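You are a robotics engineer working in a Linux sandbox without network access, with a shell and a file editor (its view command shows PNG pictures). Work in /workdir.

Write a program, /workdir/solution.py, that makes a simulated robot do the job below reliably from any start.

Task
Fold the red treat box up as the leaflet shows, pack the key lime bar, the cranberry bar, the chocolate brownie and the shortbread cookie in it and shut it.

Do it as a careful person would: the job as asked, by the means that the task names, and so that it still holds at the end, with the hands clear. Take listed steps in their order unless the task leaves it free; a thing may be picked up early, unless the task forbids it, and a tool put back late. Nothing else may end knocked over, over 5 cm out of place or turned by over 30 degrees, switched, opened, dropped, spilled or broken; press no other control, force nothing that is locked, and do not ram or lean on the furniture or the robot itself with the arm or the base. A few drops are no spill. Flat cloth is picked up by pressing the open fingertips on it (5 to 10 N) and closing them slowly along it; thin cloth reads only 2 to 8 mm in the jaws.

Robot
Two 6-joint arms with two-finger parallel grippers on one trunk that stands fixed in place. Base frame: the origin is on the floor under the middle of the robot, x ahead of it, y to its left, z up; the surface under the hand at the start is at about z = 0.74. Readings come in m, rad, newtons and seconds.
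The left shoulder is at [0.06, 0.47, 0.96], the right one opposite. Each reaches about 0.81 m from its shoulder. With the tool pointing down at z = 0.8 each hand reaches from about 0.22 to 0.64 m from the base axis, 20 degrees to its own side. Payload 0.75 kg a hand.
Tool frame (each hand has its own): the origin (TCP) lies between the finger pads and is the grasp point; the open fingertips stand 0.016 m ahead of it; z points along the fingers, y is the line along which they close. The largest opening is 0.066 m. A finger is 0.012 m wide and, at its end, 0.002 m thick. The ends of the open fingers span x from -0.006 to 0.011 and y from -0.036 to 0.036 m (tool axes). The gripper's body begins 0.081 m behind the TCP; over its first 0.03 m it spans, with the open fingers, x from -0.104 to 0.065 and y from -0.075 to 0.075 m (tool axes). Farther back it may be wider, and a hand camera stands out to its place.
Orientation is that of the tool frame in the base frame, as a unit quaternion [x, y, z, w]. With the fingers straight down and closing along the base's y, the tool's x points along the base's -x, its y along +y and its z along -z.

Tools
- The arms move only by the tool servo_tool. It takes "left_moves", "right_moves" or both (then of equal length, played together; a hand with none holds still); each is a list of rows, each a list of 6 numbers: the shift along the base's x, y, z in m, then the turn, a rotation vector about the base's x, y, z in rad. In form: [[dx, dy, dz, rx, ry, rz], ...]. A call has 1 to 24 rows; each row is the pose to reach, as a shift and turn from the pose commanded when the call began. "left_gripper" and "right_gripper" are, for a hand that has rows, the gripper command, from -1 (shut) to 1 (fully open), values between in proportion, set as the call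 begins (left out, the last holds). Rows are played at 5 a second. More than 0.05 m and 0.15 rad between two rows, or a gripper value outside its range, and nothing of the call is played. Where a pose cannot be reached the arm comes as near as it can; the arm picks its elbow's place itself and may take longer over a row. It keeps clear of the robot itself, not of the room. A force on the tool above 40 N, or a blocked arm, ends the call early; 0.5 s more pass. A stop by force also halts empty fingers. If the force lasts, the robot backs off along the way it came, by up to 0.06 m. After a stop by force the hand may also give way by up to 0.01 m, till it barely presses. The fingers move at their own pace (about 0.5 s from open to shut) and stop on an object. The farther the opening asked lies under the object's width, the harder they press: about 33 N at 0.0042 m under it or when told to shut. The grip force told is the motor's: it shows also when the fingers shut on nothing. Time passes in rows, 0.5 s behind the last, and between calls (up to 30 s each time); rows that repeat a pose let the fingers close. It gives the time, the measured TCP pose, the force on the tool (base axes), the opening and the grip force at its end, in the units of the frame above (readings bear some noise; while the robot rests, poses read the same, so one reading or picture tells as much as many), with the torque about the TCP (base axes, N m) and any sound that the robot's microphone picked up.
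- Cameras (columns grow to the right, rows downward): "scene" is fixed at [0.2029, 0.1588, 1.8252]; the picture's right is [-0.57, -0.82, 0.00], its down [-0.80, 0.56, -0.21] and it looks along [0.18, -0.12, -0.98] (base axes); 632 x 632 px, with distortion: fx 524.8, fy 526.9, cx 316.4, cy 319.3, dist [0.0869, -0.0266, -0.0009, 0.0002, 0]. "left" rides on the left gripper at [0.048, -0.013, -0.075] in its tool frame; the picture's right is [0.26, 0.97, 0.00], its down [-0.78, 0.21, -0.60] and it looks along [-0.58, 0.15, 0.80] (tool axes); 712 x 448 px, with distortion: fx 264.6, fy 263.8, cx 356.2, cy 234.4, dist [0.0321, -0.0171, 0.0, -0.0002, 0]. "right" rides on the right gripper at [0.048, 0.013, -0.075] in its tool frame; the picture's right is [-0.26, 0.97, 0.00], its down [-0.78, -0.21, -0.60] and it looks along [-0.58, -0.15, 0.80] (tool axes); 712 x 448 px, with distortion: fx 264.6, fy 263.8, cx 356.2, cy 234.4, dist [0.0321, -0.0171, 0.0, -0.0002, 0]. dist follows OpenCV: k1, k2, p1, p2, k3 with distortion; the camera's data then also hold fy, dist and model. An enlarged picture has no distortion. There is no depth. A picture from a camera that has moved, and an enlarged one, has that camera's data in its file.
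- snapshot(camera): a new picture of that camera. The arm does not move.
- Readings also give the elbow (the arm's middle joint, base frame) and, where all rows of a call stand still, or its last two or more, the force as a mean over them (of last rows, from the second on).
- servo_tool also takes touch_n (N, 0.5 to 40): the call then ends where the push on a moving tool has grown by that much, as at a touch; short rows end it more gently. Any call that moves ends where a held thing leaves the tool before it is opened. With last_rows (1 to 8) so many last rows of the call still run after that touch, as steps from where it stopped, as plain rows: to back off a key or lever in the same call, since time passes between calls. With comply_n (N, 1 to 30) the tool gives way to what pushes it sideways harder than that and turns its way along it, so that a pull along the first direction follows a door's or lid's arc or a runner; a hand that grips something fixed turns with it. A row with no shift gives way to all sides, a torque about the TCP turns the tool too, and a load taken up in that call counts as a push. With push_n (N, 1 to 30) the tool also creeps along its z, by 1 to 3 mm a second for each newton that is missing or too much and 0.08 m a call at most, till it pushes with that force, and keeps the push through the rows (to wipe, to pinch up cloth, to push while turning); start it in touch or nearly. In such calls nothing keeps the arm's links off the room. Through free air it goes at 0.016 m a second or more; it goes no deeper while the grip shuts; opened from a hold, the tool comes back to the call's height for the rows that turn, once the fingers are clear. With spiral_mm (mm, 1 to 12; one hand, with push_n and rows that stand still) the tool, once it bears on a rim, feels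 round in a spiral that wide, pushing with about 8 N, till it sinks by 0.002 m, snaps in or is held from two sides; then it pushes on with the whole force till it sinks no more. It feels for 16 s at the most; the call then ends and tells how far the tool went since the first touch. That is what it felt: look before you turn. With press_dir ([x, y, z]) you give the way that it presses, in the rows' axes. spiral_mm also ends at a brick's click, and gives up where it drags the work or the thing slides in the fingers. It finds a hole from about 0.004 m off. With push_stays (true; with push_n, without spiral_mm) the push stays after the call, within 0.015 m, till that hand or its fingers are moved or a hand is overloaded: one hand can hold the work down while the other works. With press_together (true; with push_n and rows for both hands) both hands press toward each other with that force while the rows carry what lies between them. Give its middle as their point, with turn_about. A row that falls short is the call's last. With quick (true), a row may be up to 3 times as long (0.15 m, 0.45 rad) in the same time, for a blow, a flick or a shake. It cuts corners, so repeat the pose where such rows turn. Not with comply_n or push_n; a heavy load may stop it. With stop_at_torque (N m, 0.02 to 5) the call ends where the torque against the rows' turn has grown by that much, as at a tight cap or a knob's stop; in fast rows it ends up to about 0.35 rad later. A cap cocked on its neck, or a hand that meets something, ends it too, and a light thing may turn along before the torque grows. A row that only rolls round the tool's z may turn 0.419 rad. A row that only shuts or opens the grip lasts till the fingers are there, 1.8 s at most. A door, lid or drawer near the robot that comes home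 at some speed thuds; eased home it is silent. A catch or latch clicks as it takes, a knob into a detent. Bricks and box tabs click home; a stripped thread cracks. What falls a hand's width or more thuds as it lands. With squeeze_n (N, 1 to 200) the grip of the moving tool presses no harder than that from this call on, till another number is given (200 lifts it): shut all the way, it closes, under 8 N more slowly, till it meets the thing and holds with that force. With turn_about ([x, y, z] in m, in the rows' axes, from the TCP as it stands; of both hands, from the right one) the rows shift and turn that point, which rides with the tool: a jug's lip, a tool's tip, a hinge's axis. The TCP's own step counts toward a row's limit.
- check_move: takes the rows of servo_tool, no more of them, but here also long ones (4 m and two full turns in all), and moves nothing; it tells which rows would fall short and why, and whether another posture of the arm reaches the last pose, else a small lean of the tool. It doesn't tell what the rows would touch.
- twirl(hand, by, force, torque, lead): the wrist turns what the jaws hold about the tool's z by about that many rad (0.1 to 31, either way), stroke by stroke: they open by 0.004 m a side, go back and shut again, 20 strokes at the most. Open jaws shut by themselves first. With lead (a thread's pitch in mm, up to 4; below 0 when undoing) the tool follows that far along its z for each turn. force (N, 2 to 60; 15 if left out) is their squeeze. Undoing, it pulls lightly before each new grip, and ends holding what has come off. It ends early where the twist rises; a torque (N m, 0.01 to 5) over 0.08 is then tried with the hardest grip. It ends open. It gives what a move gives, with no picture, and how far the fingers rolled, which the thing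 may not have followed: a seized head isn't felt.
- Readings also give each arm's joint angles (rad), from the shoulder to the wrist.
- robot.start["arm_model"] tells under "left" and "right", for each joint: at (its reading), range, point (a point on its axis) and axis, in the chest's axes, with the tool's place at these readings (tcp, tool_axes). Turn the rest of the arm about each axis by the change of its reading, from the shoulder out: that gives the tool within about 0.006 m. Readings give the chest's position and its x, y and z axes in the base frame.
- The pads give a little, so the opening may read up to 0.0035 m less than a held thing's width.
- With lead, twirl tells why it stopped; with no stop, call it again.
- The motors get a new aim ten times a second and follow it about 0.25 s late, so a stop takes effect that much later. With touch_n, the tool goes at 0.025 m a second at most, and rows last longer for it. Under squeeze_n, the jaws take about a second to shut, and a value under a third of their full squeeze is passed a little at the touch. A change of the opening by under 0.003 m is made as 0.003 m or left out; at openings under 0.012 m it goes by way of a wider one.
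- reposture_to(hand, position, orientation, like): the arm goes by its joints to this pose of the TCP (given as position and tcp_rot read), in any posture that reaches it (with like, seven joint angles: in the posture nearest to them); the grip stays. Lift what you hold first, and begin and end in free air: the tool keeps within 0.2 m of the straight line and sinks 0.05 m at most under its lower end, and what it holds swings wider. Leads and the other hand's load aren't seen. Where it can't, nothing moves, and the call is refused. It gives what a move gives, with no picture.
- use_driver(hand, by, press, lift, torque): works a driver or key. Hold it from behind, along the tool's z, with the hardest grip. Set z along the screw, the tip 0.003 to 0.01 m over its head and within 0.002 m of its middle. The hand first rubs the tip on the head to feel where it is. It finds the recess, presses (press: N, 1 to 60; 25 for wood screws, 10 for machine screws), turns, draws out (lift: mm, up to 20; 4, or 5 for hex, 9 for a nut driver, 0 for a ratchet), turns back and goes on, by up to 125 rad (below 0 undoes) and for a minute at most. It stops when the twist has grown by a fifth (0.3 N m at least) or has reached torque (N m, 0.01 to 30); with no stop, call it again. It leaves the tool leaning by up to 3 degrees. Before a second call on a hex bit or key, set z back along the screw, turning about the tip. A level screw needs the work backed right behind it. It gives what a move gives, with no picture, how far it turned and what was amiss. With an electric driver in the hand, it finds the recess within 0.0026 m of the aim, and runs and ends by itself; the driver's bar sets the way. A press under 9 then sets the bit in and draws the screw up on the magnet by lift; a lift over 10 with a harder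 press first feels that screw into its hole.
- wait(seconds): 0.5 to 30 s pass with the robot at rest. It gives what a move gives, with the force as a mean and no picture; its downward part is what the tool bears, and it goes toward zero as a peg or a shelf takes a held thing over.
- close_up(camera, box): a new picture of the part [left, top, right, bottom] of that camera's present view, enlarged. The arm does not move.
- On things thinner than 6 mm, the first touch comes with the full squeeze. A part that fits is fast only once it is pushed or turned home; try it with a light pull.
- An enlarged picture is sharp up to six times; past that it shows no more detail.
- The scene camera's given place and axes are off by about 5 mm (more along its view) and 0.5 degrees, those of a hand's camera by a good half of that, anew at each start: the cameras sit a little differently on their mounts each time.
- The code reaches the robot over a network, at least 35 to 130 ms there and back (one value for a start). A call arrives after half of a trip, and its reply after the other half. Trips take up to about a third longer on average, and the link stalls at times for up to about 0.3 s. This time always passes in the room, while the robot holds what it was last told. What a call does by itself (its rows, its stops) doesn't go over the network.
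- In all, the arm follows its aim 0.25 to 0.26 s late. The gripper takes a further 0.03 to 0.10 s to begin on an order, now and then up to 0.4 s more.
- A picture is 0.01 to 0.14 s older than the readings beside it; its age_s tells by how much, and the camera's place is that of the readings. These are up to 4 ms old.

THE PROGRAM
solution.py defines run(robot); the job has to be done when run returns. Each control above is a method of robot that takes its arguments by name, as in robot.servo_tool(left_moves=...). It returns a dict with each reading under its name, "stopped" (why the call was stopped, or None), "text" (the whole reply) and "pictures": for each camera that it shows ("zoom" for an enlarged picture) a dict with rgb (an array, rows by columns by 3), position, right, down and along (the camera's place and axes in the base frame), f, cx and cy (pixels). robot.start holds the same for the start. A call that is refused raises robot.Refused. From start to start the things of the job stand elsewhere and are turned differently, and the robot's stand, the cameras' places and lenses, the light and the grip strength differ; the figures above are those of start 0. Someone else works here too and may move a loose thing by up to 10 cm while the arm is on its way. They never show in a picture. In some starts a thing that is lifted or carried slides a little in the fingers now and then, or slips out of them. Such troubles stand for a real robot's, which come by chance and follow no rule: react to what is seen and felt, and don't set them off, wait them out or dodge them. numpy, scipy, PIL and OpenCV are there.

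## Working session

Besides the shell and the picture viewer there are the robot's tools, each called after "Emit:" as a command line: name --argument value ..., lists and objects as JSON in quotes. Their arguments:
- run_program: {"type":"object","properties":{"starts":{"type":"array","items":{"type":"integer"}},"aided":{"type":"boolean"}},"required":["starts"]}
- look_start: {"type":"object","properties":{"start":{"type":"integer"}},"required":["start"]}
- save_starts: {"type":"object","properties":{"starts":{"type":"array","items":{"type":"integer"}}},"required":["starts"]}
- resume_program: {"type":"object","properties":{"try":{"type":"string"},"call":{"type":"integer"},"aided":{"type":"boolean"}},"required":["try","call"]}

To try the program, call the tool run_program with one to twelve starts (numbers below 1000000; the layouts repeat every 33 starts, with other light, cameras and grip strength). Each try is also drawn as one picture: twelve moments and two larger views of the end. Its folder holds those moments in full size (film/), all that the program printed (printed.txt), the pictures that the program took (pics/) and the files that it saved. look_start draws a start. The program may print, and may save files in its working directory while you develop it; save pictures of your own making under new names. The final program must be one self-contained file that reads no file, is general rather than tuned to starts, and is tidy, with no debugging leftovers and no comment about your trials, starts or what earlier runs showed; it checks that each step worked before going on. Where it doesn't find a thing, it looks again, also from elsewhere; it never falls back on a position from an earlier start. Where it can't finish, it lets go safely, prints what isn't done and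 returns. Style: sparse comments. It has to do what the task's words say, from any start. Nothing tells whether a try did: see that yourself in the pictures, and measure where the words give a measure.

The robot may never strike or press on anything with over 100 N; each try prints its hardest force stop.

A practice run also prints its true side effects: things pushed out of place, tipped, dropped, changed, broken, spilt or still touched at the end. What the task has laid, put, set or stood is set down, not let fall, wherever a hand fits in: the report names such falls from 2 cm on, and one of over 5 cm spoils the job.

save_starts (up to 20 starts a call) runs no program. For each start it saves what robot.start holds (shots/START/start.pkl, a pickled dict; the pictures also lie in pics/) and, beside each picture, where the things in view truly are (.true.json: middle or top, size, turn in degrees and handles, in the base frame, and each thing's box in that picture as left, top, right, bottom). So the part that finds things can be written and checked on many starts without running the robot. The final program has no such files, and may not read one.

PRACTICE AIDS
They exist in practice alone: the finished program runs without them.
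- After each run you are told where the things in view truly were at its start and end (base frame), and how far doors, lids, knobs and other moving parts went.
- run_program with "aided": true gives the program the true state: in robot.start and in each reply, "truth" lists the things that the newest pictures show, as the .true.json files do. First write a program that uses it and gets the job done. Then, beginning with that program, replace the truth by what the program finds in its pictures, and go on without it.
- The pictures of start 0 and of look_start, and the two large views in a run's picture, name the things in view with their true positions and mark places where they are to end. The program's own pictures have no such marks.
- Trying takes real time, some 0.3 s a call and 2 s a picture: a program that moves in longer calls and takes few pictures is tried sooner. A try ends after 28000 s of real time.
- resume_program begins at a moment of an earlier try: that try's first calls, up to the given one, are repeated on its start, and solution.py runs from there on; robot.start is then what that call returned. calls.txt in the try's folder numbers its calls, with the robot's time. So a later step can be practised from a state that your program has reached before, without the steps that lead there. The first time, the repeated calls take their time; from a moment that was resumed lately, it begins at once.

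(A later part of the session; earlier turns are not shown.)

```bash
cd /workdir && cat lib/d_fold.py
```

```text
# ---------------------------------------------------------------- folding

# How a flap is folded: by which hand and with its camera on which side; where along the crease (mm) and with what
# slant it is prised and laid over; where the other hand pins the box; the angle to go to, and the one that stays.
Flap = namedtuple("Flap", "hand camera prise_at prise_lean span fold_at fold_lean pin_at over stays")
FLAPS = {"far side": Flap("front", (0, -1), -64, (0, 8), 0.059, -30, (15, 35), 50, 150, 90),
         "near side": Flap("front", (0, -1), -10, (0, 8), 0.059, -25, (-15, 42), 50, 153, 90),
         "far wing": Flap("rear", (0, 1), 235, (0, -12), 0.057, 240, (15, -32), 152, 156, 96),
         "near wing": Flap("rear", (0, 1), 235, (0, -8), 0.057, 240, (-15, -42), 152, 160, 96),
         "flap": Flap("rear", (1, 0), 0, (0, 0), 0.057, 0, (0, -25), 145, 116, 66)}
PRISED = 11


class Crease:
    """A crease of a panel that lies on the table, at one place along it."""

    def __init__(self, box, name, along, width=None):
        _, way, distance, outline = PANELS[name]
        self.name, self.out, self.width = name, box.R @ way, width or (outline @ way[:2]).max() - distance
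        self.torque = 1.4 * np.ptp(outline @ abs(cross(way, UP))[:2])
        self.origin = box.p + self.out * distance + box.R @ abs(cross(way, UP)) * along / 1000 + UP * CARD

    def at(self, out, up):
        return self.origin + self.out * out + UP * up

    def turn(self, degrees):
        return rot(cross(self.out, UP) * np.radians(degrees))


def bulge(axes, outward, way, rise):
    """How far the finger on the outward side stands out that way from its tip, up to this height over it."""
    back, sense = np.linspace(0, 0.05, 26)[:, None], np.sign(axes[:, 1] @ outward)
    corners = np.vstack([([x, y * sense, 0] + back * [wider, thicker * sense, -1]) @ axes.T
                         for x, wider in ((-0.0045, -0.39), (0.0045, 0.21))
                         for y, thicker in ((0, 0.07), (0.002, 0.41))])
    return (corners[corners[:, 2] < rise] @ way).max()


def on_inner_wall(front, top, inner, down):
    """Box y and z (mm) of the inner wall's face, this far down from its crease, and the way into that face."""
    a, b, c = np.cumsum([front, top, inner])
    return (np.array([-81.5 - 48.1 * cos(a) - 6.8 * cos(b) - down * cos(c) - 2 * sin(c),
                      1.5 + 48.1 * sin(a) + 6.8 * sin(b) + down * sin(c) - 2 * cos(c)]), np.array([sin(c), cos(c)]))


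class Folding(Bench):
    """The moves that fold the box. Creases spring back, so each is bent well past the angle that is to stay."""

    def drag_box(self):
        """Slides the box to its place under both hands' fingertips."""
        box = self.box
        spots = {"front": touching(box.at(0, -25 if box.angles["front"] else -105, 2),
                                  self.box.tool(-15, 25 if box.angles["front"] else 15, (0, -1))),
                 "rear": touching(box.at(0, 150, 2), self.box.tool(-15, -25, (0, 1)))}
        if box.angles["back"]:
            del spots["rear"]
        for hand, pose in spots.items():
            self.approach(hand, pose, 0, 0.07)
        self.press(9, **spots)
        turn, rows = rotvec(self.place.R @ box.R.T), {}
        count = 2 + int((np.linalg.norm(self.place.p - box.p) + 0.15 * np.linalg.norm(turn)) / 0.007)
        for hand, pose in spots.items():
            points = [box.p + (self.place.p - box.p) * part + rot(turn * part) @ (pose.p - box.p)
                      for part in np.linspace(0, 1, count + 1)]
            way = unit(points[-1] - points[0] + UP * 1e-5)
            # The joints' friction lightens a hand that is drawn in, and weighs down one that reaches out.
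            weight = 10 - 3.5 * way @ unit((pose.p - self.body[hand].shoulder) * [1, 1, 0])
            rows[hand] = [Pose(p, pose.R, way * 4.5 - UP * weight) for p in points[1:]]
        self.body.move(**rows)
        self.box = self.place.folded(box.angles)
        self.lift(*spots)

    def pin(self, hand, y, lean=40):
        """Pins the box to the table with shut fingers."""
        pose = touching(self.box.at(0, y, 1.5), self.box.tool(0, INWARD[hand] * lean, (0, -INWARD[hand])))
        self.approach(hand, pose, 0, 0.07)
        self.press(22, **{hand: pose})

    def pin_front(self, force):
        """Pins the box by the inner edge of the front wall's top, which also presses that level."""
        pose = Pose(self.box.at(0, -72.5, 51), self.box.tool(0, 45, (1, 0)))
        self.approach("front", pose, 0)
        self.press(force, front=pose)
        return pose

    def prise(self, hand, crease, axes, span, tilt, squeeze):
        """Gives a flat flap a first set: one fingertip pins the card behind the crease, the other squeezes the
        flap's edge, and the hand tilts about the first. Tells whether the edge came along."""
        arm = self.body[hand]

        def astride(inner, degrees, opening, force=(0, 0, 0)):
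            turn = crease.turn(degrees)
            return Pose(inner + turn @ crease.out * opening / 2, turn @ axes, force)

        start = astride(crease.at(crease.width - span, -0.0005), -2.5, span + 0.007)
        self.approach(hand, start, span + 0.007)
        self.press(21, **{hand: start})
        self.body.grip(hand, span - 0.014, 12, 4)
        inner = arm.actual().p - crease.out * arm.opening / 2
        inner[2] = TABLE + 0.002
        force = -crease.out * 3 - UP * 22
        self.body.move(**{hand: [(astride(inner, a, arm.opening - 0.002, force), 0.006) for a in (-1, 0.5, 2)]})
        # The joints' friction takes a part of the weight, and only a firmly pinned card bears a firm squeeze.
        force -= UP * np.clip(29 - arm.felt[2], 0, 12)
        self.body.move(**{hand: [arm.goal().pressing(force)]})
        self.body.grip(hand, span - 0.018, squeeze, 3)
        opening = arm.opening
        self.body.move(**{hand: [(astride(inner, a, opening - 0.002, force), 0.006)
                                 for a in np.linspace(2, tilt, 4)[1:]]})
        self.body.wait(2)
        held = arm.opening > span - 0.016
        self.body.move(**{hand: [(astride(inner, a, opening - 0.001, -UP * 18), 0.008)
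                                 for a in (tilt, tilt * 0.7, tilt * 0.4)]})
        self.body.open(hand, span + 0.007)
        self.lift(hand)
        return held

    def hook(self, hand, crease, axes, gap, push=3):
        """Sets one open finger under a raised flap's edge. Gives the hand's pose for each angle of the flap."""
        upright = np.degrees(np.arctan2(-axes[2, 2], -axes[:, 2] @ crease.out))
        outer = axes[:, 1] * np.sign(axes[:, 1] @ crease.out) * 0.033

        def pose(angle, pull=0, squeeze=0, depth=0.009):
            radial, onward = crease.turn(angle) @ crease.out, crease.turn(angle) @ UP
            edge = crease.at(0, -CARD / 2) + radial * crease.width - onward * CARD / 2
            tip = edge - crease.turn(max(angle, upright)) @ crease.out * depth
            return touching(tip - outer, axes, onward * pull - radial * squeeze)

        start = pose(gap).shifted(crease.out * 0.011)
        self.approach(hand, start, 0.066, 0.07)
        self.body.move(**{hand: [start.shifted(UP * 0.015), (start, 0.005), (pose(gap, 0, push), 0.004)]})
        return pose

    def overfold(self, hand, crease, axes, angle):
        """Lays a prised flap over to this angle, keeps it there till the crease has set, and lets it back."""
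        arm, pose = self.body[hand], self.hook(hand, crease, axes, PRISED)
        force = pull = crease.torque / (crease.width - 0.005)
        self.body.move(**{hand: [(pose(a, pull * min(a / 40, 1), np.interp(a, [40, 80], [4, 0])), 0.008)
                                 for a in np.linspace(18, angle - 6, 18)]})
        while force < 19:
            lag = (pose(angle).p - arm.actual().p) @ crease.turn(angle) @ UP + 0.0015
            if lag < 0.001:
                break
            force += min(lag * 700, 4)
            self.body.move(**{hand: [pose(angle - 3, force)]})
        self.body.wait(7)
        self.body.move(**{hand: [(pose(a, pull * max(a - 95, 0) / 70), 0.012)
                                 for a in np.linspace(angle, angle / 2, 8)[1:]]})
        self.lift(hand)

    def fold_ear(self, hand, side, end, now, angle):
        """Comes down astride an ear and sweeps it in, pushing low down so that its side wall stays upright."""
        axes, opening = self.box.tool(0, -end * 40, (0, end)), 0.044
        outward = self.box.way(side, 0)

        def spot(degrees):
            return self.box.at(side * (87 - 42 * sin(degrees)), end * (78 + 42 * cos(degrees)), 14)

        def pose(degrees, push=0):
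            onward = self.box.way(-side * cos(degrees), -end * sin(degrees))
            tip = spot(degrees) - onward * (bulge(axes, outward, onward, 0.031) + CARD / 2)
            return Pose(tip - outward * opening / 2, axes, onward * push)

        starts = (Pose(spot(a), axes) for a in np.arange(now - 5, 25, 6))
        start = next((s for s in starts if self.body[hand].solve(s.shifted(outward * 0.003)) is not None), pose(30))
        self.approach(hand, start, opening, 0.07)
        first = np.clip(now, -10, 40)
        sweep = np.linspace(first, angle, 2 + int((angle - first) / 12))
        self.body.move(**{hand: [start.shifted(UP * 0.035), (start, 0.01), *[(pose(a, 1.5), 0.009) for a in sweep]]})
        self.body.wait(6)
        self.body.move(**{hand: [(pose(a), 0.012) for a in np.linspace(angle, 55, 8)[1:]]})
        self.lift(hand)

    def square_sides(self):
        """Nudges each side wall in till its ears rest on the floor; raised ears would prop the front wall's top."""
        def pose(side, x, push=0):
            return Pose(self.box.at(side * (x - 22), -15, 38), axes, self.box.way(-side * push, 0))

        axes = self.box.tool(0, 35, (0, -1))
        for side in SIDES:
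            self.approach("front", pose(side, 113), 0.044, 0.04)
            self.body.move(front=[pose(side, 113), (pose(side, 88, 4), 0.005)])
            self.body.wait(2)
            self.body.move(front=[(pose(side, 108), 0.007), pose(side, 108).shifted(UP * 0.04)])

    def astride_front(self, spot, finger, lean, opening=66, force=(0, 0)):
        """The front hand's pose with its outer (-1) or its inner (1) fingertip at this box y and z."""
        y, z = np.array(spot) - finger * opening / 2 * np.array([cos(lean), sin(lean)])
        return Pose(self.box.at(0, y, z), self.box.tool(0, lean, (1, 0)), self.box.way(0, *force))

    def raise_front(self):
        """Swings the front wall up against the ears."""
        pose = self.hook("front", Crease(self.box, "front", 0, 0.0998), self.box.tool(0, 38, (1, 0)), 5, 6)
        self.body.move(front=[(pose(a, np.interp(a, [0, 20, 90], [0, 2.5, 3]), np.interp(a, [9, 20, 50], [5, 2, 0]),
                                   np.interp(a, [10, 40], [0.009, 0.014])), 0.012) for a in np.linspace(9, 94, 18)])
        self.body.wait(3)
        self.body.move(front=[(pose(a), 0.02) for a in np.linspace(85, 35, 6)])
        self.lift("front")

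    def crease_top(self):
        """Bends the front wall's top strip down over the ears. The fingertip draws the inner wall taut as it pushes;
        otherwise the inner wall's crease would give instead."""
        def pushing(front, top, down, push):
            spot, into = on_inner_wall(front, top, 14, down)
            return self.astride_front(spot, -1, 30, force=into * push), 0.008

        start = self.astride_front((-175, 50), -1, 30)
        self.approach("front", start, 0.066)
        self.body.move(front=[start, *[pushing(front, 4, 30, 1.5) for front in (45, 58, 70)],
                             pushing(82, 8, 25, 2), pushing(82, 8, 10, 2), pushing(84, 8, 12, 3)])
        self.body.move(front=[pushing(91, *step) for step in ((12, 14, 6), (32, 17, 8), (52, 20, 9))])
        self.body.move(front=[pushing(91, top, down, 9) for top, down in ((72, 23), (88, 25), (100, 26))])
        self.body.wait(5)
        self.body.move(front=[pushing(front, top, 26, 0) for front, top in ((88, 80), (75, 62), (55, 48), (45, 40))])
        self.lift("front", height=0.04)

    def roll_front(self):
        """One finger rolls the inner wall down over the ears while the other backs the front wall, till they pinch."""
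        def pushing(front, top, inner, down, push):
            spot, into = on_inner_wall(front, top, inner, down)
            return self.astride_front(spot, 1, 5, force=into * push)

        if self.box.angles["inner"] < 45:
            opening, way = 66, [pushing(*step) for step in (
                (42, 50, 5, 28, 0), (65, 62, 5, 30, 2), (85, 70, 8, 32, 4), (91, 90, 10, 34, 6), (91, 94, 25, 37, 6),
                (91, 94, 38, 39, 6))]
        else:
            # An inner wall that has been rolled before lies on the ears till the front wall is upright.
            opening, way = 45, [self.astride_front((y, z), -1, lean, 45, (push, 0)) for y, z, lean, push in (
                (-135, 22, 45, 0), (-108, 30, 45, 1), (-96, 38, 42, 2), (-83, 41, 40, 3), (-83, 32, 22, 3),
                (-83, 17, 5, 3))]
        self.approach("front", way[0], opening / 1000, 0.04)
        self.body.move(front=[way[0], *[(pose, 0.008) for pose in way[1:]]])
        self.box.angles |= {"front": 51, "top": 55, "inner": 65}
        for inner in (38, 50, 62):
            spot, into = on_inner_wall(90, 94, inner, 39)
            opening = spot[0] + 83
            pose = self.astride_front(spot, 1, 5, opening, (0, into[1] * 5))
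            self.body.move({"front": opening / 1000}, front=[(pose, 0.006)])
        rows = self.body.trace("front", [(self.astride_front((-83, 13), -1, 5, 9), 0.002)])
        self.body.play({"front": rows}, {"front": 0}, squeeze_n=200)
        self.body.wait(2)

    def seat_tabs(self):
        """Rocks the pinching hand, so that its inner finger draws the inner wall down till the tabs click."""
        for lean in (0, -5, -10, -14, 0, 12, 20, 10, 0, -6, -12, -17, 5, 22, 5, -8, -18):
            self.body.move(front=[(self.astride_front((-83, 13), -1, lean, 9, (0, -4)), 0.002)])
            if self.body.clicks >= 2 and lean < -10:
                break
        self.body.move(front=[self.body["front"].goal().pressing((0, 0, 0))])
        self.body.open("front", 0.066)
        self.lift("front", height=0.09)

    def lift_lid(self):
        """Takes the lid by a wing and lifts it, so that the back wall's crease sets."""
        def pose(degrees, pull=0):
            spot = self.box.at(76, 81.5 + 135 * cos(degrees) - 22 * sin(degrees),
                               135 * sin(degrees) + 22 * cos(degrees))
            return Pose(spot, self.box.tool(5, np.interp(degrees, [0, 60], [-18, -2]), (0, -1)),
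                        self.box.way(0, -sin(degrees), cos(degrees)) * pull)

        self.approach("rear", pose(0), 0.03, 0.06)
        self.body.move(rear=[(pose(0), 0.012)])
        self.body.grip("rear", 0, 10)
        self.body.move(rear=[(pose(a, 2), 0.012) for a in np.linspace(5, 58, 11)])
        self.body.wait(3)
        self.body.move(rear=[(pose(a), 0.015) for a in np.linspace(52, 32, 5)])
        self.body.open("rear", 0.03)
        self.lift("rear", height=0.09)
        self.rest("rear")

    def from_behind(self):
        """Tool axes for pushing from behind the box; the left arm turns its wrist away from the furniture."""
        return rot(UP * (0.3 if self.body["rear"].name == "left" else 0)) @ self.box.tool(0, -52, (0, 1))

    def behind_lid(self, back, lid, push=0, forward=0, out=None):
        """The pose of the rear fingertips on the lid's outside, this far out from its crease (mm)."""
        both, out = back + lid, out or np.interp(back, [60, 85], [135, 100])
        spot = self.box.at(0, 81.5 + 48 * cos(back) + out * cos(both) + 2 * sin(both),
                           1.5 + 48 * sin(back) + out * sin(both) - 2 * cos(both))
        into, axes = self.box.way(0, -sin(both), cos(both)), self.from_behind()
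        return Pose(spot - into * 0.0045 * abs(axes[:, 0] @ into), axes, into * push + self.box.way(0, -forward))

    def push_back_up(self, angle, lid=0, push=1.5, out=None):
        """Pushes the back wall up to this angle from behind the lid."""
        now = min(self.box.angles["back"], 50)
        start = self.behind_lid(now - 10, lid, out=out)
        self.approach("rear", start.shifted(self.box.way(0, 0.05)), 0, 0.06)
        self.body.move(rear=[start.shifted(self.box.way(0, 0.05)), start, *[
            (self.behind_lid(a, lid + 5, push, 0, out), 0.018) for a in np.linspace(now - 3, angle, 11)]])

    def raise_back(self):
        self.push_back_up(93)
        self.body.wait(5)
        self.body.move(rear=[*[(self.behind_lid(a, 0), 0.025) for a in np.linspace(85, 40, 6)],
                              self.behind_lid(40, 0).shifted(self.box.way(0, 0.06))])

    def on_flap(self, gape, flap, push=0, close=0, lean=None):
        """The front hand's pose astride the lid's front corner, one fingertip on the flap and one on the lid, with
        the lid this far from shut; push is toward the hinge."""
        along, shut = np.array([cos(gape), -sin(gape)]), np.array([-sin(gape), -cos(gape)])
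        spot = [81, 49.5] - along * (153.2 + 19 * cos(flap) + 2 * sin(flap)) + shut * (19 * sin(flap) - 2 * cos(flap))
        return self.astride_front(spot, -1, lean or 40 - gape, 32, along * push + shut * close)

    def behind_back(self, gap=0, up=0):
        """The pose of the rear fingertips behind the upright back wall (mm)."""
        return Pose(self.box.at(0, 84.5 + gap, 41 + up), self.from_behind())

    def swing_lid(self):
        """Brings the lid forward while the front hand pins the front wall; that hand then takes it by its corner."""
        pin, first = self.pin_front(14), self.on_flap(37, 65, lean=45)
        self.push_back_up(91)
        self.body.move(rear=[(self.behind_lid(91, a, 2.5, 1), 0.014) for a in (18, 30, 42, 54)])
        self.body.move(front=[pin, pin.shifted(self.box.way(0, -0.04, 0.035))])
        self.body.move({"front": 0.032}, front=[
            first.shifted(self.box.way(0, -0.045, 0.025)), first.shifted(self.box.way(0, -0.006, 0.012)),
            (first, 0.005), (self.on_flap(33, 70, 1, 1.2, 45), 0.005)])
        self.body.move(rear=[self.behind_lid(88, 35), self.behind_back(23, 50), self.behind_back(15),
                              (self.behind_back(3), 0.004)])

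    def swing_bent_lid(self):
        """A lid that has been bent before gives sooner than the back wall, so it is pushed close to its crease."""
        pin, first = self.pin_front(14), self.on_flap(42, 76, lean=25)
        self.push_back_up(91, self.box.angles["lid"], 4, 12)
        self.body.move(rear=[(self.behind_lid(91, 54, 4, 1, out), 0.014) for out in (25, 45)])
        self.body.move(front=[pin, pin.shifted(self.box.way(0, -0.04, 0.035))])
        self.body.move({"front": 0.032}, front=[
            first.shifted(self.box.way(0, -0.06)), first,
            *[(self.on_flap(gape, 76, 0, 1.2, lean), 0.006) for gape, lean in ((35, 25), (28, 20), (21, 16))]])
        self.body.move(rear=[self.behind_back(23, 50), self.behind_back(18), (self.behind_back(2), 0.004)])

    def catch_lid(self, gape):
        """Takes a lid that stands ajar by its corner, with the rear hand behind the back wall."""
        first = self.on_flap(gape + 1, 80)
        self.approach("rear", self.behind_back(25), 0, 0.06)
        self.body.move(rear=[self.behind_back(25), (self.behind_back(3), 0.004)])
        self.approach("front", first.shifted(self.box.way(0, -0.008)), 0.032, 0.04)
        self.body.move(front=[first.shifted(self.box.way(0, -0.008, 0.012)), (first, 0.005)])

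    def tuck_flap(self, widest):
        """One hand backs the box while the other bends the flap in and lowers it behind the front wall."""
        arm = self.body["front"]
        for force in (8, 11, 14):
            self.body.move(front=[(self.on_flap(widest, 70, 1, 1.2), 0.005)])
            steps = np.repeat([(31, 80, 0.5), (28, 92, 0.75), (24, 102, 1), (20, 106, 1), (16, 106, 1), (13, 106, 1),
                               (10, 106, 1), (10, 106, 1), (10, 100, 0.5), (9, 96, 0), (9, 92, 0)], 2, 0)
            steps = np.minimum(steps * [1, 1, force], [widest, 180, force])
            self.body.move(front=[(self.on_flap(gape, flap, push, 0.8), 0.1) for gape, flap, push in steps],
                           rear=[(self.behind_back().pressing(self.box.way(0, -push * cos(gape))), 0.1)
                                  for gape, _, push in steps])
            # A flap that has stayed outside the front wall keeps the hand back.
            if force == 14 or (arm.goal().p - arm.actual().p) @ self.box.way(0, 1) < 0.005:
                break
            self.body.move(front=[(self.on_flap(gape, 65, 0, 0.8), 0.008) for gape in np.linspace(12, widest, 3)])
        self.body.move(front=[(self.astride_front((y, 71), 1, lean, 32, (0, -1.5)), 0.008)
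                             for y, lean in ((-47, 25), (-50, 0))])
        self.press_lid()
        self.body.move(rear=[self.behind_back(30, 10)])
        self.lift("front")
        self.body.move(rear=[self.behind_back(80, 80)])

    def press_lid(self):
        """Presses the lid flush: one fingertip is on it, and the other lands on the front wall."""
        for force in (3, 6, 9, 13):
            self.body.move(front=[(self.astride_front((-77, 51), -1, 0, 32, (0, -force)), 0.005)])
            if self.box.local(self.body["front"].actual().p)[2] < 52.5:
                break
        self.body.wait(5)
```

```bash
cd /workdir && cat lib/a_core.py && cat lib/dev.py && cat exp/full.py
```

```text
"""Folds the red treat box, packs the four treats in it and shuts it."""
import re
from collections import namedtuple
from contextlib import suppress
from functools import cached_property
from itertools import product

import cv2
import numpy as np
from scipy.optimize import least_squares
from scipy.spatial.transform import Rotation

UP = np.array([0.0, 0.0, 1.0])
# The hands go by the end of the box that they work on.
HANDS = ("front", "rear")


class Trouble(Exception):
    """A step cannot be done."""


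class Slip(Trouble):
    """What the fingers held has left them."""


class Refusal(Trouble):
    """The robot would not make a move."""


def sin(degrees):
    return np.sin(np.radians(degrees))


def cos(degrees):
    return np.cos(np.radians(degrees))


def unit(v):
    v = np.asarray(v, float)
    return v / np.linalg.norm(v)


def cross(a, b):
    return np.array([a[1] * b[2] - a[2] * b[1], a[2] * b[0] - a[0] * b[2], a[0] * b[1] - a[1] * b[0]])


def rot(v):
    return cv2.Rodrigues(np.asarray(v, float))[0]


def rotvec(R):
    w = np.array([R[2, 1] - R[1, 2], R[0, 2] - R[2, 0], R[1, 0] - R[0, 1]]) / 2
    sine, cosine = np.linalg.norm(w), (np.trace(R) - 1) / 2
    if cosine < -0.9:
        return Rotation.from_matrix(R).as_rotvec()
    return w * (np.arctan2(sine, cosine) / sine if sine > 1e-9 else 1.0)


def orthonormal(M):
    U, _, V = np.linalg.svd(M)
    return U @ V


def frame(z, y):
    """Tool axes with the fingers along z, closing as nearly along y as can be."""
    z = unit(z)
    y = unit(np.asarray(y, float) - z * np.dot(y, z))
    return np.column_stack([cross(y, z), y, z])


# ---------------------------------------------------------------- arms

TIP = np.array([0.004, 0.0, 0.0165])
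# The outermost corners of the hand and its wrist, from the fingertips.
HAND = np.array([[x, s * y, z] for s in (1, -1) for x, y, z in (
    (-0.114, 0.023, -0.108), (-0.114, 0.023, -0.153), (-0.02, 0.076, -0.087), (0.018, 0.076, -0.087),
    (0, 0.076, -0.114), (0.06, 0.025, -0.088), (0.06, 0.025, -0.108), (-0.032, 0.035, -0.23), (0.032, 0.035, -0.23),
    (0, 0.06, -0.05))])
JOINTS = [0, 1, 3, 4, 5, 6]
# Joint servos: stiffness, sag under the arm's weight, and the dead band of their friction.
STIFFNESS = np.array([120.0, 265.0, 227.0, 40.0, 120.0, 10.4])
SAG = np.array([[0, 3.46, -2.65, -0.9, -2.3, 0], [0, 2.2, 4.22, 6.2, 13.4, 0]]) / 1000
BAND = np.array([[5.8, 3.35, 10.7, 5.2, 3.3, 7.4], [0, 1.48, -0.4, 4.0, -1.5, 0]]) / 1000


class Pose:
    """Place of the fingertips' middle, the tool's axes, and the force to press with."""

    def __init__(self, p, R, force=(0, 0, 0)):
        self.p, self.R, self.force = np.array(p, float), R, np.array(force, float)

    def shifted(self, by):
        return Pose(self.p + by, self.R, self.force)

    def pressing(self, force):
        return Pose(self.p, self.R, force)

    def toward(self, other, part):
        return Pose(self.p + (other.p - self.p) * part, rot(rotvec(other.R @ self.R.T) * part) @ self.R,
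                    self.force + (other.force - self.force) * part)


class Arm:
    """Kinematics of one arm. True angles are the motors' readings plus `offsets`."""

    UPPER, CRANK, FORE, TOOL = 0.30586, 0.19611, 0.3, 0.1997

    def __init__(self, name, start):
        model = start["arm_model"][name]
        self.name = name
        self.range = np.array(model["range"])[JOINTS]
        self.shoulder = np.array(model["point"][1]) + np.round(start["chest position"], 3)
        self.sense = np.sign(model["axis"][0][2])
        self.offsets, self.shift = np.zeros(6), np.zeros(3)
        self.side, self.force = np.zeros(6), np.zeros(3)
        self.update(start)
        self.aim, self.command = self.read, self.measured
        camera, (p, R) = start["pictures"][name], self.chain(self.read)[:2]
        self.given_mount = (R.T @ (camera["position"] - p),
                            R.T @ orthonormal(np.column_stack([camera[k] for k in ("right", "down", "along")])))
        self.mount_error = np.zeros(6)

    def chain(self, q):
        """TCP place and axes, and each joint's axis and a point on it."""
        waist = rot(UP * self.sense * q[0])
        fore = waist @ rot([0, q[1] + q[2], 0])
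        rolled = fore @ rot(UP * self.sense * q[3])
        R = rolled @ rot([0, q[4], 0]) @ rot(UP * self.sense * q[5])
        elbow = self.shoulder + waist @ [np.sin(q[1] + self.CRANK), 0, np.cos(q[1] + self.CRANK)] * self.UPPER
        wrist = elbow + fore[:, 2] * self.FORE
        axes = np.array([UP * self.sense, waist[:, 1], waist[:, 1], fore[:, 2] * self.sense, rolled[:, 1],
                         R[:, 2] * self.sense])
        return wrist + R[:, 2] * self.TOOL, R, axes, np.array([self.shoulder] * 2 + [elbow] + [wrist] * 3)

    def pose(self, read):
        """True pose of the fingertips at these motor angles."""
        p, R = self.chain(read + self.offsets)[:2]
        return Pose(p + self.shift + R @ TIP, R)

    def corners(self, read):
        """Points on the outside of the hand, and along the forearm's left side."""
        p, R, _, points = self.chain(read + self.offsets)
        return np.vstack([p + (HAND + TIP) @ R.T, np.linspace(points[2], points[3], 12) + [0, 0.03, 0]]) + self.shift

    def camera(self, read):
        """True place and axes of the hand's camera at these motor angles."""
        p, R = self.chain(read + self.offsets)[:2]
        return (p + self.shift + R @ (self.given_mount[0] + self.mount_error[:3]),
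                R @ rot(self.mount_error[3:]) @ self.given_mount[1])

    def calibrate(self, sightings):
        """Fits the arm's errors to sightings: motor angles, camera place, axes and their covariance."""
        prior = np.repeat([0.05, 0.015, 0.0035, 0.005], [6, 3, 3, 3])
        noise = np.diag(np.repeat([0.0005, 0.003], 3) ** 2)
        whiten = [np.linalg.inv(np.linalg.cholesky(s[3] + noise)) for s in sightings]

        def misfits(x):
            self.offsets, self.shift, self.mount_error = x[:6], x[6:9], x[9:]
            rows = []
            for (read, p, R, _), W in zip(sightings, whiten):
                place, axes = self.camera(read)
                rows.append(W @ np.r_[place - p, rotvec(axes @ R.T)])
            return np.r_[np.ravel(rows), x / prior]

        x = least_squares(misfits, np.r_[self.offsets, self.shift, self.mount_error], x_scale=prior).x
        x = least_squares(misfits, x, x_scale=prior, loss="cauchy", f_scale=2).x
        return np.linalg.norm(misfits(x)[:-15].reshape(-1, 6), axis=1)

    def solve(self, pose, near=None):
        """Motor angles for a true pose, next to `near` or with the forearm least twisted; None if out of reach."""
        wrist = pose.p - pose.R @ (TIP + UP * self.TOOL) - self.shift - self.shoulder
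        cosine = (wrist @ wrist - self.UPPER ** 2 - self.FORE ** 2) / (2 * self.UPPER * self.FORE)
        if abs(cosine) > 0.995:
            return None
        bend, heading = np.arccos(cosine), np.arctan2(wrist[1], wrist[0])
        upper = np.arctan2(np.hypot(*wrist[:2]), wrist[2]) - np.arctan2(
            self.FORE * np.sin(bend), self.UPPER + self.FORE * cosine)
        M = rot([0, -upper - bend, 0]) @ rot(-UP * heading) @ pose.R
        options = [np.array([heading * self.sense, upper - self.CRANK, bend + self.CRANK,
                             np.arctan2(s * M[1, 2], s * M[0, 2]) * self.sense, s * np.arccos(min(M[2, 2], 1.0)),
                             np.arctan2(s * M[2, 1], -s * M[2, 0]) * self.sense]) - self.offsets for s in (1, -1)]
        options = [q for q in options if np.all(q > self.range[:, 0] + 0.05) and np.all(q < self.range[:, 1] - 0.05)
                   and (near is None or abs(q - near).max() < 0.9)]
        return min(options, key=lambda q: abs(q[3]) + 0.3 * abs(q[5]), default=None)

    def goal(self):
        return self.pose(self.aim).pressing(self.force)

    def actual(self):
        return self.pose(self.read)

    def weight(self, q):
        """Torque of the arm's own weight on each joint."""
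        p, R, axes, points = self.chain(q)
        masses = ((1, (points[1] + points[2]) / 2, 0.8), (2, (points[2] + points[4]) / 2, 0.75),
                  (5, p - R @ [0.01, 0, 0.11], 0.8))
        torque = np.zeros(6)
        for last, centre, mass in masses:
            torque[:last + 1] += (np.cross(axes, centre - points) @ UP)[:last + 1] * -9.81 * mass
        return torque

    def lead(self, q, side, force):
        """The TCP pose to command so that the soft joints come to rest at q, pressing with force."""
        weight = self.weight(q)
        p, R, axes, points = self.chain(q)
        load = np.cross(axes, p + R @ TIP - points) @ force
        aim = q - SAG[0] - SAG[1] * weight + side * (BAND[0] + BAND[1] * abs(weight)) + load / STIFFNESS
        return self.chain(np.clip(aim, self.range[:, 0] + 0.005, self.range[:, 1] - 0.005))[:2]

    def head_for(self, q, force):
        self.side = np.clip(self.side + (q - self.aim) / 0.002, -1, 1)
        self.aim, self.force, self.command = q, force, self.lead(q, self.side, force)
        return self.command

    def update(self, reply):
        self.opening = reply[self.name + "_gripper_width"]
        self.felt = np.array(reply[self.name + "_force"])
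        self.measured = (np.array(reply[self.name + "_position"]),
                         Rotation.from_quat(reply[self.name + "_tcp_rot"]).as_matrix())
        coarse = np.array(reply[self.name + "_joint angles"])[JOINTS]
        # The position reads finer than the angles do.
        p, _, axes, points = self.chain(coarse)
        self.read = coarse + np.linalg.pinv(np.cross(axes, p - points).T, 1e-3) @ (self.measured[0] - p)


class Body:
    """Moves both arms along true poses, making up for sag and friction."""

    def __init__(self, robot):
        self.robot = robot
        self.arms = {hand: Arm(name, robot.start) for hand, name in zip(HANDS, ("left", "right"))}
        self.clicks = 0

    def __getitem__(self, hand):
        return self.arms[hand]

    def swap(self):
        self.arms = dict(zip(HANDS, (self["rear"], self["front"])))

    def take(self, reply):
        self.clicks += str(reply.get("heard")).count("click")
        for arm in self.arms.values():
            arm.update(reply)
        if reply["stopped"]:
            for arm in self.arms.values():
                # A stopped arm lets go of its force, but is still held up where it is.
                arm.aim, arm.side = arm.read, np.zeros(6)
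                arm.head_for(arm.read, np.zeros(3))
            raise (Slip if "left the tool" in reply["stopped"] else Trouble)(reply["stopped"])

    def call(self, control, **arguments):
        try:
            self.take(getattr(self.robot, control)(**arguments))
        except self.robot.Refused as refusal:
            raise Refusal(refusal) from None

    def anchor(self, hand, q):
        """Goes to q by the joints, after which the commanded pose is known exactly."""
        arm = self[hand]
        side = np.where(abs(q - arm.read) > 0.02, np.sign(q - arm.read), arm.side)
        p, R = arm.lead(q, side, np.zeros(3))
        self.call("reposture_to", hand=arm.name, position=p.tolist(), like=np.insert(q, 2, 0).tolist(),
                  orientation=Rotation.from_matrix(R).as_quat().tolist())
        arm.aim, arm.command, arm.side, arm.force = q, (p, R), side, np.zeros(3)

    def trace(self, hand, legs, start=None):
        """Rows (angles, force) for straight legs, each a Pose or (Pose, metres a row)."""
        arm = self[hand]
        q, force = (arm.aim, arm.force) if start is None else start
        here, rows = arm.pose(q).pressing(force), []
        for leg in legs:
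            to, step = leg if isinstance(leg, tuple) else (leg, 0.035)
            count = max(1, int(np.ceil(max(np.linalg.norm(to.p - here.p) / step,
                                           np.linalg.norm(rotvec(to.R @ here.R.T)) / min(0.12, step * 15),
                                           np.linalg.norm(to.force - here.force) / 6) - 0.01)))
            for i in range(1, count + 1):
                pose = here.toward(to, i / count)
                q = arm.solve(pose, q)
                if q is None:
                    raise Trouble(f"the {arm.name} hand cannot reach {np.round(pose.p, 3)}")
                rows.append((q, pose.force))
            here = to
        return rows

    def open(self, hand, opening):
        if abs(self[hand].opening - opening) > 0.002:
            self.play({}, {hand: opening}, squeeze_n=200)

    def grip(self, hand, opening, force, rows=5):
        self.play({hand: [(self[hand].aim, self[hand].force)] * rows}, {hand: opening}, squeeze_n=force)

    def move(self, grip=None, **legs):
        self.play({hand: self.trace(hand, way) for hand, way in legs.items()}, grip)

    def play(self, rows, grip=None, holding=False, **options):
        """Plays rows of one or both arms; the shorter list waits at its end.
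        Card that slides from between the fingers ends the move only if they are holding it."""
        rows = dict(rows)
        for hand in grip or {}:
            options[self[hand].name + "_gripper"] = float(np.clip(grip[hand] / 0.033 - 1, -1, 1))
            rows.setdefault(hand, [(self[hand].aim, self[hand].force)])
        pressing = {hand: [(arm.aim, arm.force * part) for part in (0.4, 0.7, 1)]
                    for hand, arm in self.arms.items() if arm.force.any()}
        commands, numbers, origins = [], [], {hand: self[hand].command for hand in rows}
        for i in range(max(len(way) for way in rows.values())):
            ends = {hand: (self[hand].command, self[hand].head_for(*way[min(i, len(way) - 1)]))
                    for hand, way in rows.items()}
            count = 1 + int(max(max(np.linalg.norm(b[0] - a[0]) / 0.049, np.linalg.norm(rotvec(b[1] @ a[1].T)) / 0.145)
                                for a, b in ends.values()))
            numbers += [i] * count
            commands += [{hand: (a[0] + (b[0] - a[0]) * part, rot(rotvec(b[1] @ a[1].T) * part) @ a[1])
                          for hand, (a, b) in ends.items()} for part in np.arange(1, count + 1) / count]
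        for first in range(0, len(commands), 24):
            batch = commands[first:first + 24]
            moves = {self[hand].name + "_moves": [np.r_[row[hand][0] - p, rotvec(row[hand][1] @ R.T)].tolist()
                                                  for row in batch] for hand, (p, R) in origins.items()}
            origins = batch[-1]
            try:
                self.call("servo_tool", **moves, **({} if first else options))
            except Slip as slip:
                if holding:
                    raise
                row = re.search(r"row (\d+)", str(slip))
                reached = numbers[first + min(int(row[1]) if row else len(batch), len(batch)) - 1]
                rest = {hand: way[min(reached, len(way) - 1):] for hand, way in rows.items()}
                return self.play(pressing | rest, **options)

    def wait(self, seconds):
        with suppress(Slip):
            self.call("wait", seconds=seconds)

    def look(self, camera, box=None):
        camera = self[camera].name if camera in HANDS else camera
        if box is None:
            return self.robot.snapshot(camera=camera)["pictures"][camera]
        return self.robot.close_up(camera=camera, box=[int(v) for v in box])["pictures"]["zoom"]


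# ---- dev only
import pickle, sys, os, time, traceback
np.set_printoptions(precision=4, suppress=True, linewidth=200)
LOG = []; VIEWS = []; J = []
TRUE = {'near side':'right side','far side':'left side','near front ear':'right front ear','far front ear':'left front ear','near back ear':'right back ear','far back ear':'left back ear','front':'front wall','top':'wall top','inner':'inner wall','back':'back wall','lid':'lid','flap':'lid flap','near wing':'right lid wing','far wing':'left lid wing'}
def sh(n): return ''.join(w[0] for w in n.split()) if ' ' in n else n
def out(*a):
    with open('dev.txt', 'a') as f: _print(*a, file=f)
_print = print
def print(*a): _print(*a); out('   !!', *a)
class Spy:
    def __init__(s, robot):
        s.robot = robot; s.start = robot.start; s.Refused = robot.Refused; s.n = 0; s.off = np.zeros(3); s.dyaw = 0; s.truth = {}; s.clock = robot.start.get('clock', 0); s.note(robot.start)
    def note(s, r):
        s.clock = r.get('clock', s.clock)
        for t in r.get('truth') or []: s.truth[t['name']] = dict(t, n=s.n)
    def __getattr__(s, name):
        def call(**kw):
            try: r = getattr(s.robot, name)(**kw)
            except s.Refused as e: out('   refused', name, str(e)[:150]); raise
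            s.n += 1; s.note(r)
            if r.get('heard') or r.get('stopped'): out(f'   c{s.n} t{s.clock:.0f}', r.get('heard') or '', r.get('stopped') or '')
            LOG.append((name, kw, {k: v for k, v in r.items() if k != 'pictures'})); return r
        return call
def save(): pickle.dump(LOG, open('log.pkl', 'wb')); pickle.dump(VIEWS, open('views.pkl', 'wb'))
def pack_(v):
    if isinstance(v, Box): return ('Box', v.p, v.R, dict(v.angles))
    if isinstance(v, Treat): return ('Treat', v.name, v.p, v.yaw)
    return v
def checkpoint(j, name):
    spy = j.body.robot
    pickle.dump(dict(box=pack_(j.box), treats=[pack_(t) for t in j.treats.values()], arms={h: a.__dict__ for h, a in j.body.arms.items()}, n=spy.n, off=spy.off, dyaw=spy.dyaw, clicks=j.body.clicks, table=j.table, extra={k: v for k, v in j.__dict__.items() if k not in ('body', 'box', 'treats', 'views', 'table', 'blind')}), open(f'ck_{name}.pkl', 'wb')); out(f'[ck {name}: call {spy.n}]')
def restore(robot, run, name):
    d = pickle.load(open(f'/workdir/runs/{run}/ck_{name}.pkl', 'rb')); spy = Spy(robot); spy.n, spy.off, spy.dyaw = d['n'], d['off'], d['dyaw']
    j = Job.__new__(Job); j.packed = set(); j.blind = []; j.__dict__.update(d.get('extra', {})); j.box = Box(*d['box'][1:]); j.treats = {t[1]: Treat(*t[1:]) for t in d['treats']}; j.views = []; j.table = d['table']
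    j.body = b = Body.__new__(Body); b.robot = spy; b.arms = {}; b.reply = robot.start; b.clicks = d['clicks']
    for h, v in d['arms'].items(): a = b.arms[dict(left='front', right='rear').get(h, h)] = Arm.__new__(Arm); a.__dict__.update(v)
    J[:] = [j]; j.views = [j.view(h) for h in HANDS]; return j
def ang(j, n, age=2):
    spy = j.body.robot; m = TRUE[n]
    if j.body['front'].name == 'right': m = m.replace('right', 'L').replace('left', 'right').replace('L', 'left')
    t = spy.truth.get('red treat box ' + m); return t['now'] if t and t['n'] > spy.n - age else np.nan
def tr(j, age=2):
    spy = j.body.robot; o = ' '.join(f"{sh(n)}={ang(j,n,age):.0f}" for n in TRUE if abs(ang(j,n,age)) > 1.5); t = spy.truth.get('red treat box')
    if t and t['n'] > spy.n - age:
        e = j.box.local(np.array(t['centre']) + spy.off); o += f" err({e[0]:.0f},{e[1]:.0f},{(t['yaw'] + spy.dyaw - np.degrees(j.box.yaw) + 180) % 360 - 180:.1f})" + (f" tilt{t['tilt']}" if t['tilt'] else '')
    return o
def loc(j, h, f=0): a = j.body[h].actual(); return j.box.local(a.p + f*a.R[:,1]*j.body[h].opening/2).round(0)
def zm(j, x=0, y=0, size=0.33, z=0):
    sc = J[1] if len(J) > 1 else J.append(View(j.body.look('scene'))) or J[1]
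    P = j.box.at(x, y, z); c = sc.project(P); w = sc.picture['f'] * size / 2 / np.linalg.norm(P - sc.p)
    return j.view('scene', np.clip([c[0]-w, c[1]-w, c[0]+w, c[1]+w], 0, 631))
def say(j, tag, h, look=True):
    a = j.body[h]
    if look: zm(j, 0, 40, 0.45, 30)
    out('    ', tag, f'w{a.opening*1000:.1f}', loc(j,h), 'e', ((a.actual().p-a.goal().p)@j.box.R*1000).round(0), 'F', (a.felt@j.box.R).round(0), tr(j, 1))
def hook_(cls, name, after):
    f = getattr(cls, name)
    def g(s, *a, **k):
        r = f(s, *a, **k)
        try: after(s, r, *a, **k)
        except RuntimeError: raise
        except Exception as e: out('hook error', name, repr(e))
        return r
    setattr(cls, name, g)
_take = Body.take
def take(b, reply): b.reply = reply; _take(b, reply)
Body.take = take
def stamp(j): return f'c{j.body.robot.n} t{j.body.robot.clock:.0f}'
def _view(j, v, camera, part=None):
    spy = j.body.robot; VIEWS.append(dict(n=spy.n, camera=camera, p=v.p.copy(), R=v.R.copy(), lens={k: x for k, x in v.picture.items() if k != 'rgb'}, box=pack_(j.box), who=sys._getframe(2).f_code.co_name, truth={k: t for k, t in spy.truth.items() if t['n'] >= spy.n}, off=spy.off))
def _locate(j, r, *a):
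    spy = j.body.robot; t = spy.truth.get('red treat box')
    if t and not spy.off.any(): spy.off = j.box.p - t['centre']; spy.dyaw = np.degrees(j.box.yaw) - t['yaw']; out('  offset', spy.off)
    d = j.place.local(j.box.p); out('  ', stamp(j), f'box({d[0]:.0f},{d[1]:.0f},{np.degrees(j.box.yaw)-180:.1f}) mm{mismatch(j.views, j.box):.3f} [{j.box.angles["near side"]:.0f},{j.box.angles["far side"]:.0f}]', tr(j))
    if t and t['n'] > spy.n - 2 and np.linalg.norm((np.array(t['centre']) + spy.off - j.box.p)[:2]) > 0.02: raise RuntimeError('box mislocated')
hook_(Bench, 'view', _view); hook_(Bench, 'locate', _locate)
hook_(Bench, 'survey', lambda j, r: out(stamp(j), 'survey', j.box.p, np.degrees(j.box.yaw).round(1)))
hook_(Bench, 'calibrate', lambda j, r, h: out(stamp(j), 'calibrate', h, r, CAL[0].round(1), np.degrees(j.body[h].offsets).round(1), (j.body[h].shift * 1000).round(0)))
CAL = [np.zeros(0)]; hook_(Arm, 'calibrate', lambda a, r, s: CAL.__setitem__(0, r))
_gauge = gauge
def gauge(views, box, name, low, high):
    r = _gauge(views, box, name, low, high); out('    gauge', sh(name), r); return r
_seam = gauge_ear
def gauge_ear(views, box, name):
    r = _seam(views, box, name); out('    seam', sh(name), r[0], f'{r[1]:.2f}'); return r
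_find = find_treat
def find_treat(view, name, box, *a, **k):
    t, s = _find(view, name, box, *a, **k); spy = J[0].body.robot; T = spy.truth.get(name); per = 90 if 'brow' in name else 180
    e = f" err{((t.p - T['centre'] - spy.off)[:2] * 1000).round(0)} {0 if t.round else (np.degrees(t.yaw) - T['yaw'] + per/2) % per - per/2:.0f}" if T and T['n'] >= spy.n else ''
    if s > 0.1 or e or a: out(f'    c{spy.n} see', name[:3], f'{s:.2f}', t.p[:2].round(3), e)
    return t, s
hook_(Folding, 'prise', lambda j, r, h, c, *a: out('    prise', c.name, r, ' '.join(f"{l[2][j.body[h].name + '_gripper_width'] * 1000:.0f}/{l[2][j.body[h].name + '_grip_force']:.0f}/{l[2][j.body[h].name + '_force'][2]:.0f}" for l in LOG[-9:-2] if l[0] in ('servo_tool', 'wait'))))
hook_(Packing, 'plan', lambda j, r, h, t, goal, *a: out('    plan', h, t.name[:3], t.p[:2].round(3), '->', goal[:2].round(3), r and (r[0], round(np.degrees(r[1])))))
hook_(Body, 'grip', lambda b, r, h, o, f, *a: f < 8 and out(f'    c{b.robot.n} grip w{b[h].opening*1000:.1f} g{b.reply[b[h].name + "_grip_force"]}'))
_attempt = Bench.attempt; NCK = [0]
def attempt(j, what, *a, **k):
    checkpoint(j, str(j.body.robot.n)); out(stamp(j), what.upper()); _attempt(j, what, *a, **k)
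Bench.attempt = attempt
_stand = Bench.stand_back
STAGES = ('get_ready', 'fold_sides', 'fold_ears', 'fold_front', 'fold_lid', 'fold_back', 'pack', 'shut')
def stages(j, first='get_ready', last='shut'):
    try:
        for s in STAGES[STAGES.index(first):STAGES.index(last) + 1]:
            if s != first: checkpoint(j, s)
            getattr(j, s)()
        _print('DONE', last, stamp(j))
    except Trouble as e: print('STOPPED', s, e); j.stand_back()
    except Exception: out(traceback.format_exc()); _print(traceback.format_exc()[-100:])
    finally: save()
def fresh(robot):
    j = Job(Spy(robot)); J[:] = [j]; return j
def peek(j, h, tag, *names):
    a = j.body[h]; j.view(h); g = j.body.reply[a.name + '_grip_force']
    if any(np.isnan(ang(j, n, 1)) for n in names): zm(j, 0, 40, 0.45, 30)
    t = j.body.robot.truth.get('red treat box'); e = j.box.local(np.array(t['centre']) + j.body.robot.off)
    out('  ', tag, f'w{a.opening*1000:.1f} g{g}', loc(j,h,-1), loc(j,h,1), 'e', ((a.actual().p-a.goal().p)@j.box.R*1000).round(0), 'F', (a.felt@j.box.R).round(0), ' '.join(f'{sh(n)}={ang(j,n,2):.1f}' for n in names), f"box({e[0]:.0f},{e[1]:.0f},{(t['yaw'] + j.body.robot.dyaw - np.degrees(j.box.yaw) + 180) % 360 - 180:.1f})")
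WATCH = []
def watch(method, *names):
    cls = Folding if hasattr(Folding, method) else Packing; f = getattr(cls, method)
    def g(s, *a, **k):
        WATCH.append((method, names))
        try: return f(s, *a, **k)
        finally: WATCH.pop()
    setattr(cls, method, g)
def _watched(b, r, *a, **k):
    if not WATCH or not WATCH[-1][1]: return
    j = J[0]; hands = [h for h in HANDS if a and isinstance(a[0], dict) and h in a[0]] or WATCHED[:1]
    if not hands or sys._getframe(2).f_code.co_name == 'open': return
    WATCHED[:] = hands; method, names = WATCH[-1]; peek(j, hands[0], f'c{b.robot.n} {method[:9]} {hands[0][0]}', *names)
WATCHED = []; hook_(Body, 'play', _watched); hook_(Body, 'wait', _watched)
def run(robot): stages(fresh(robot))
```

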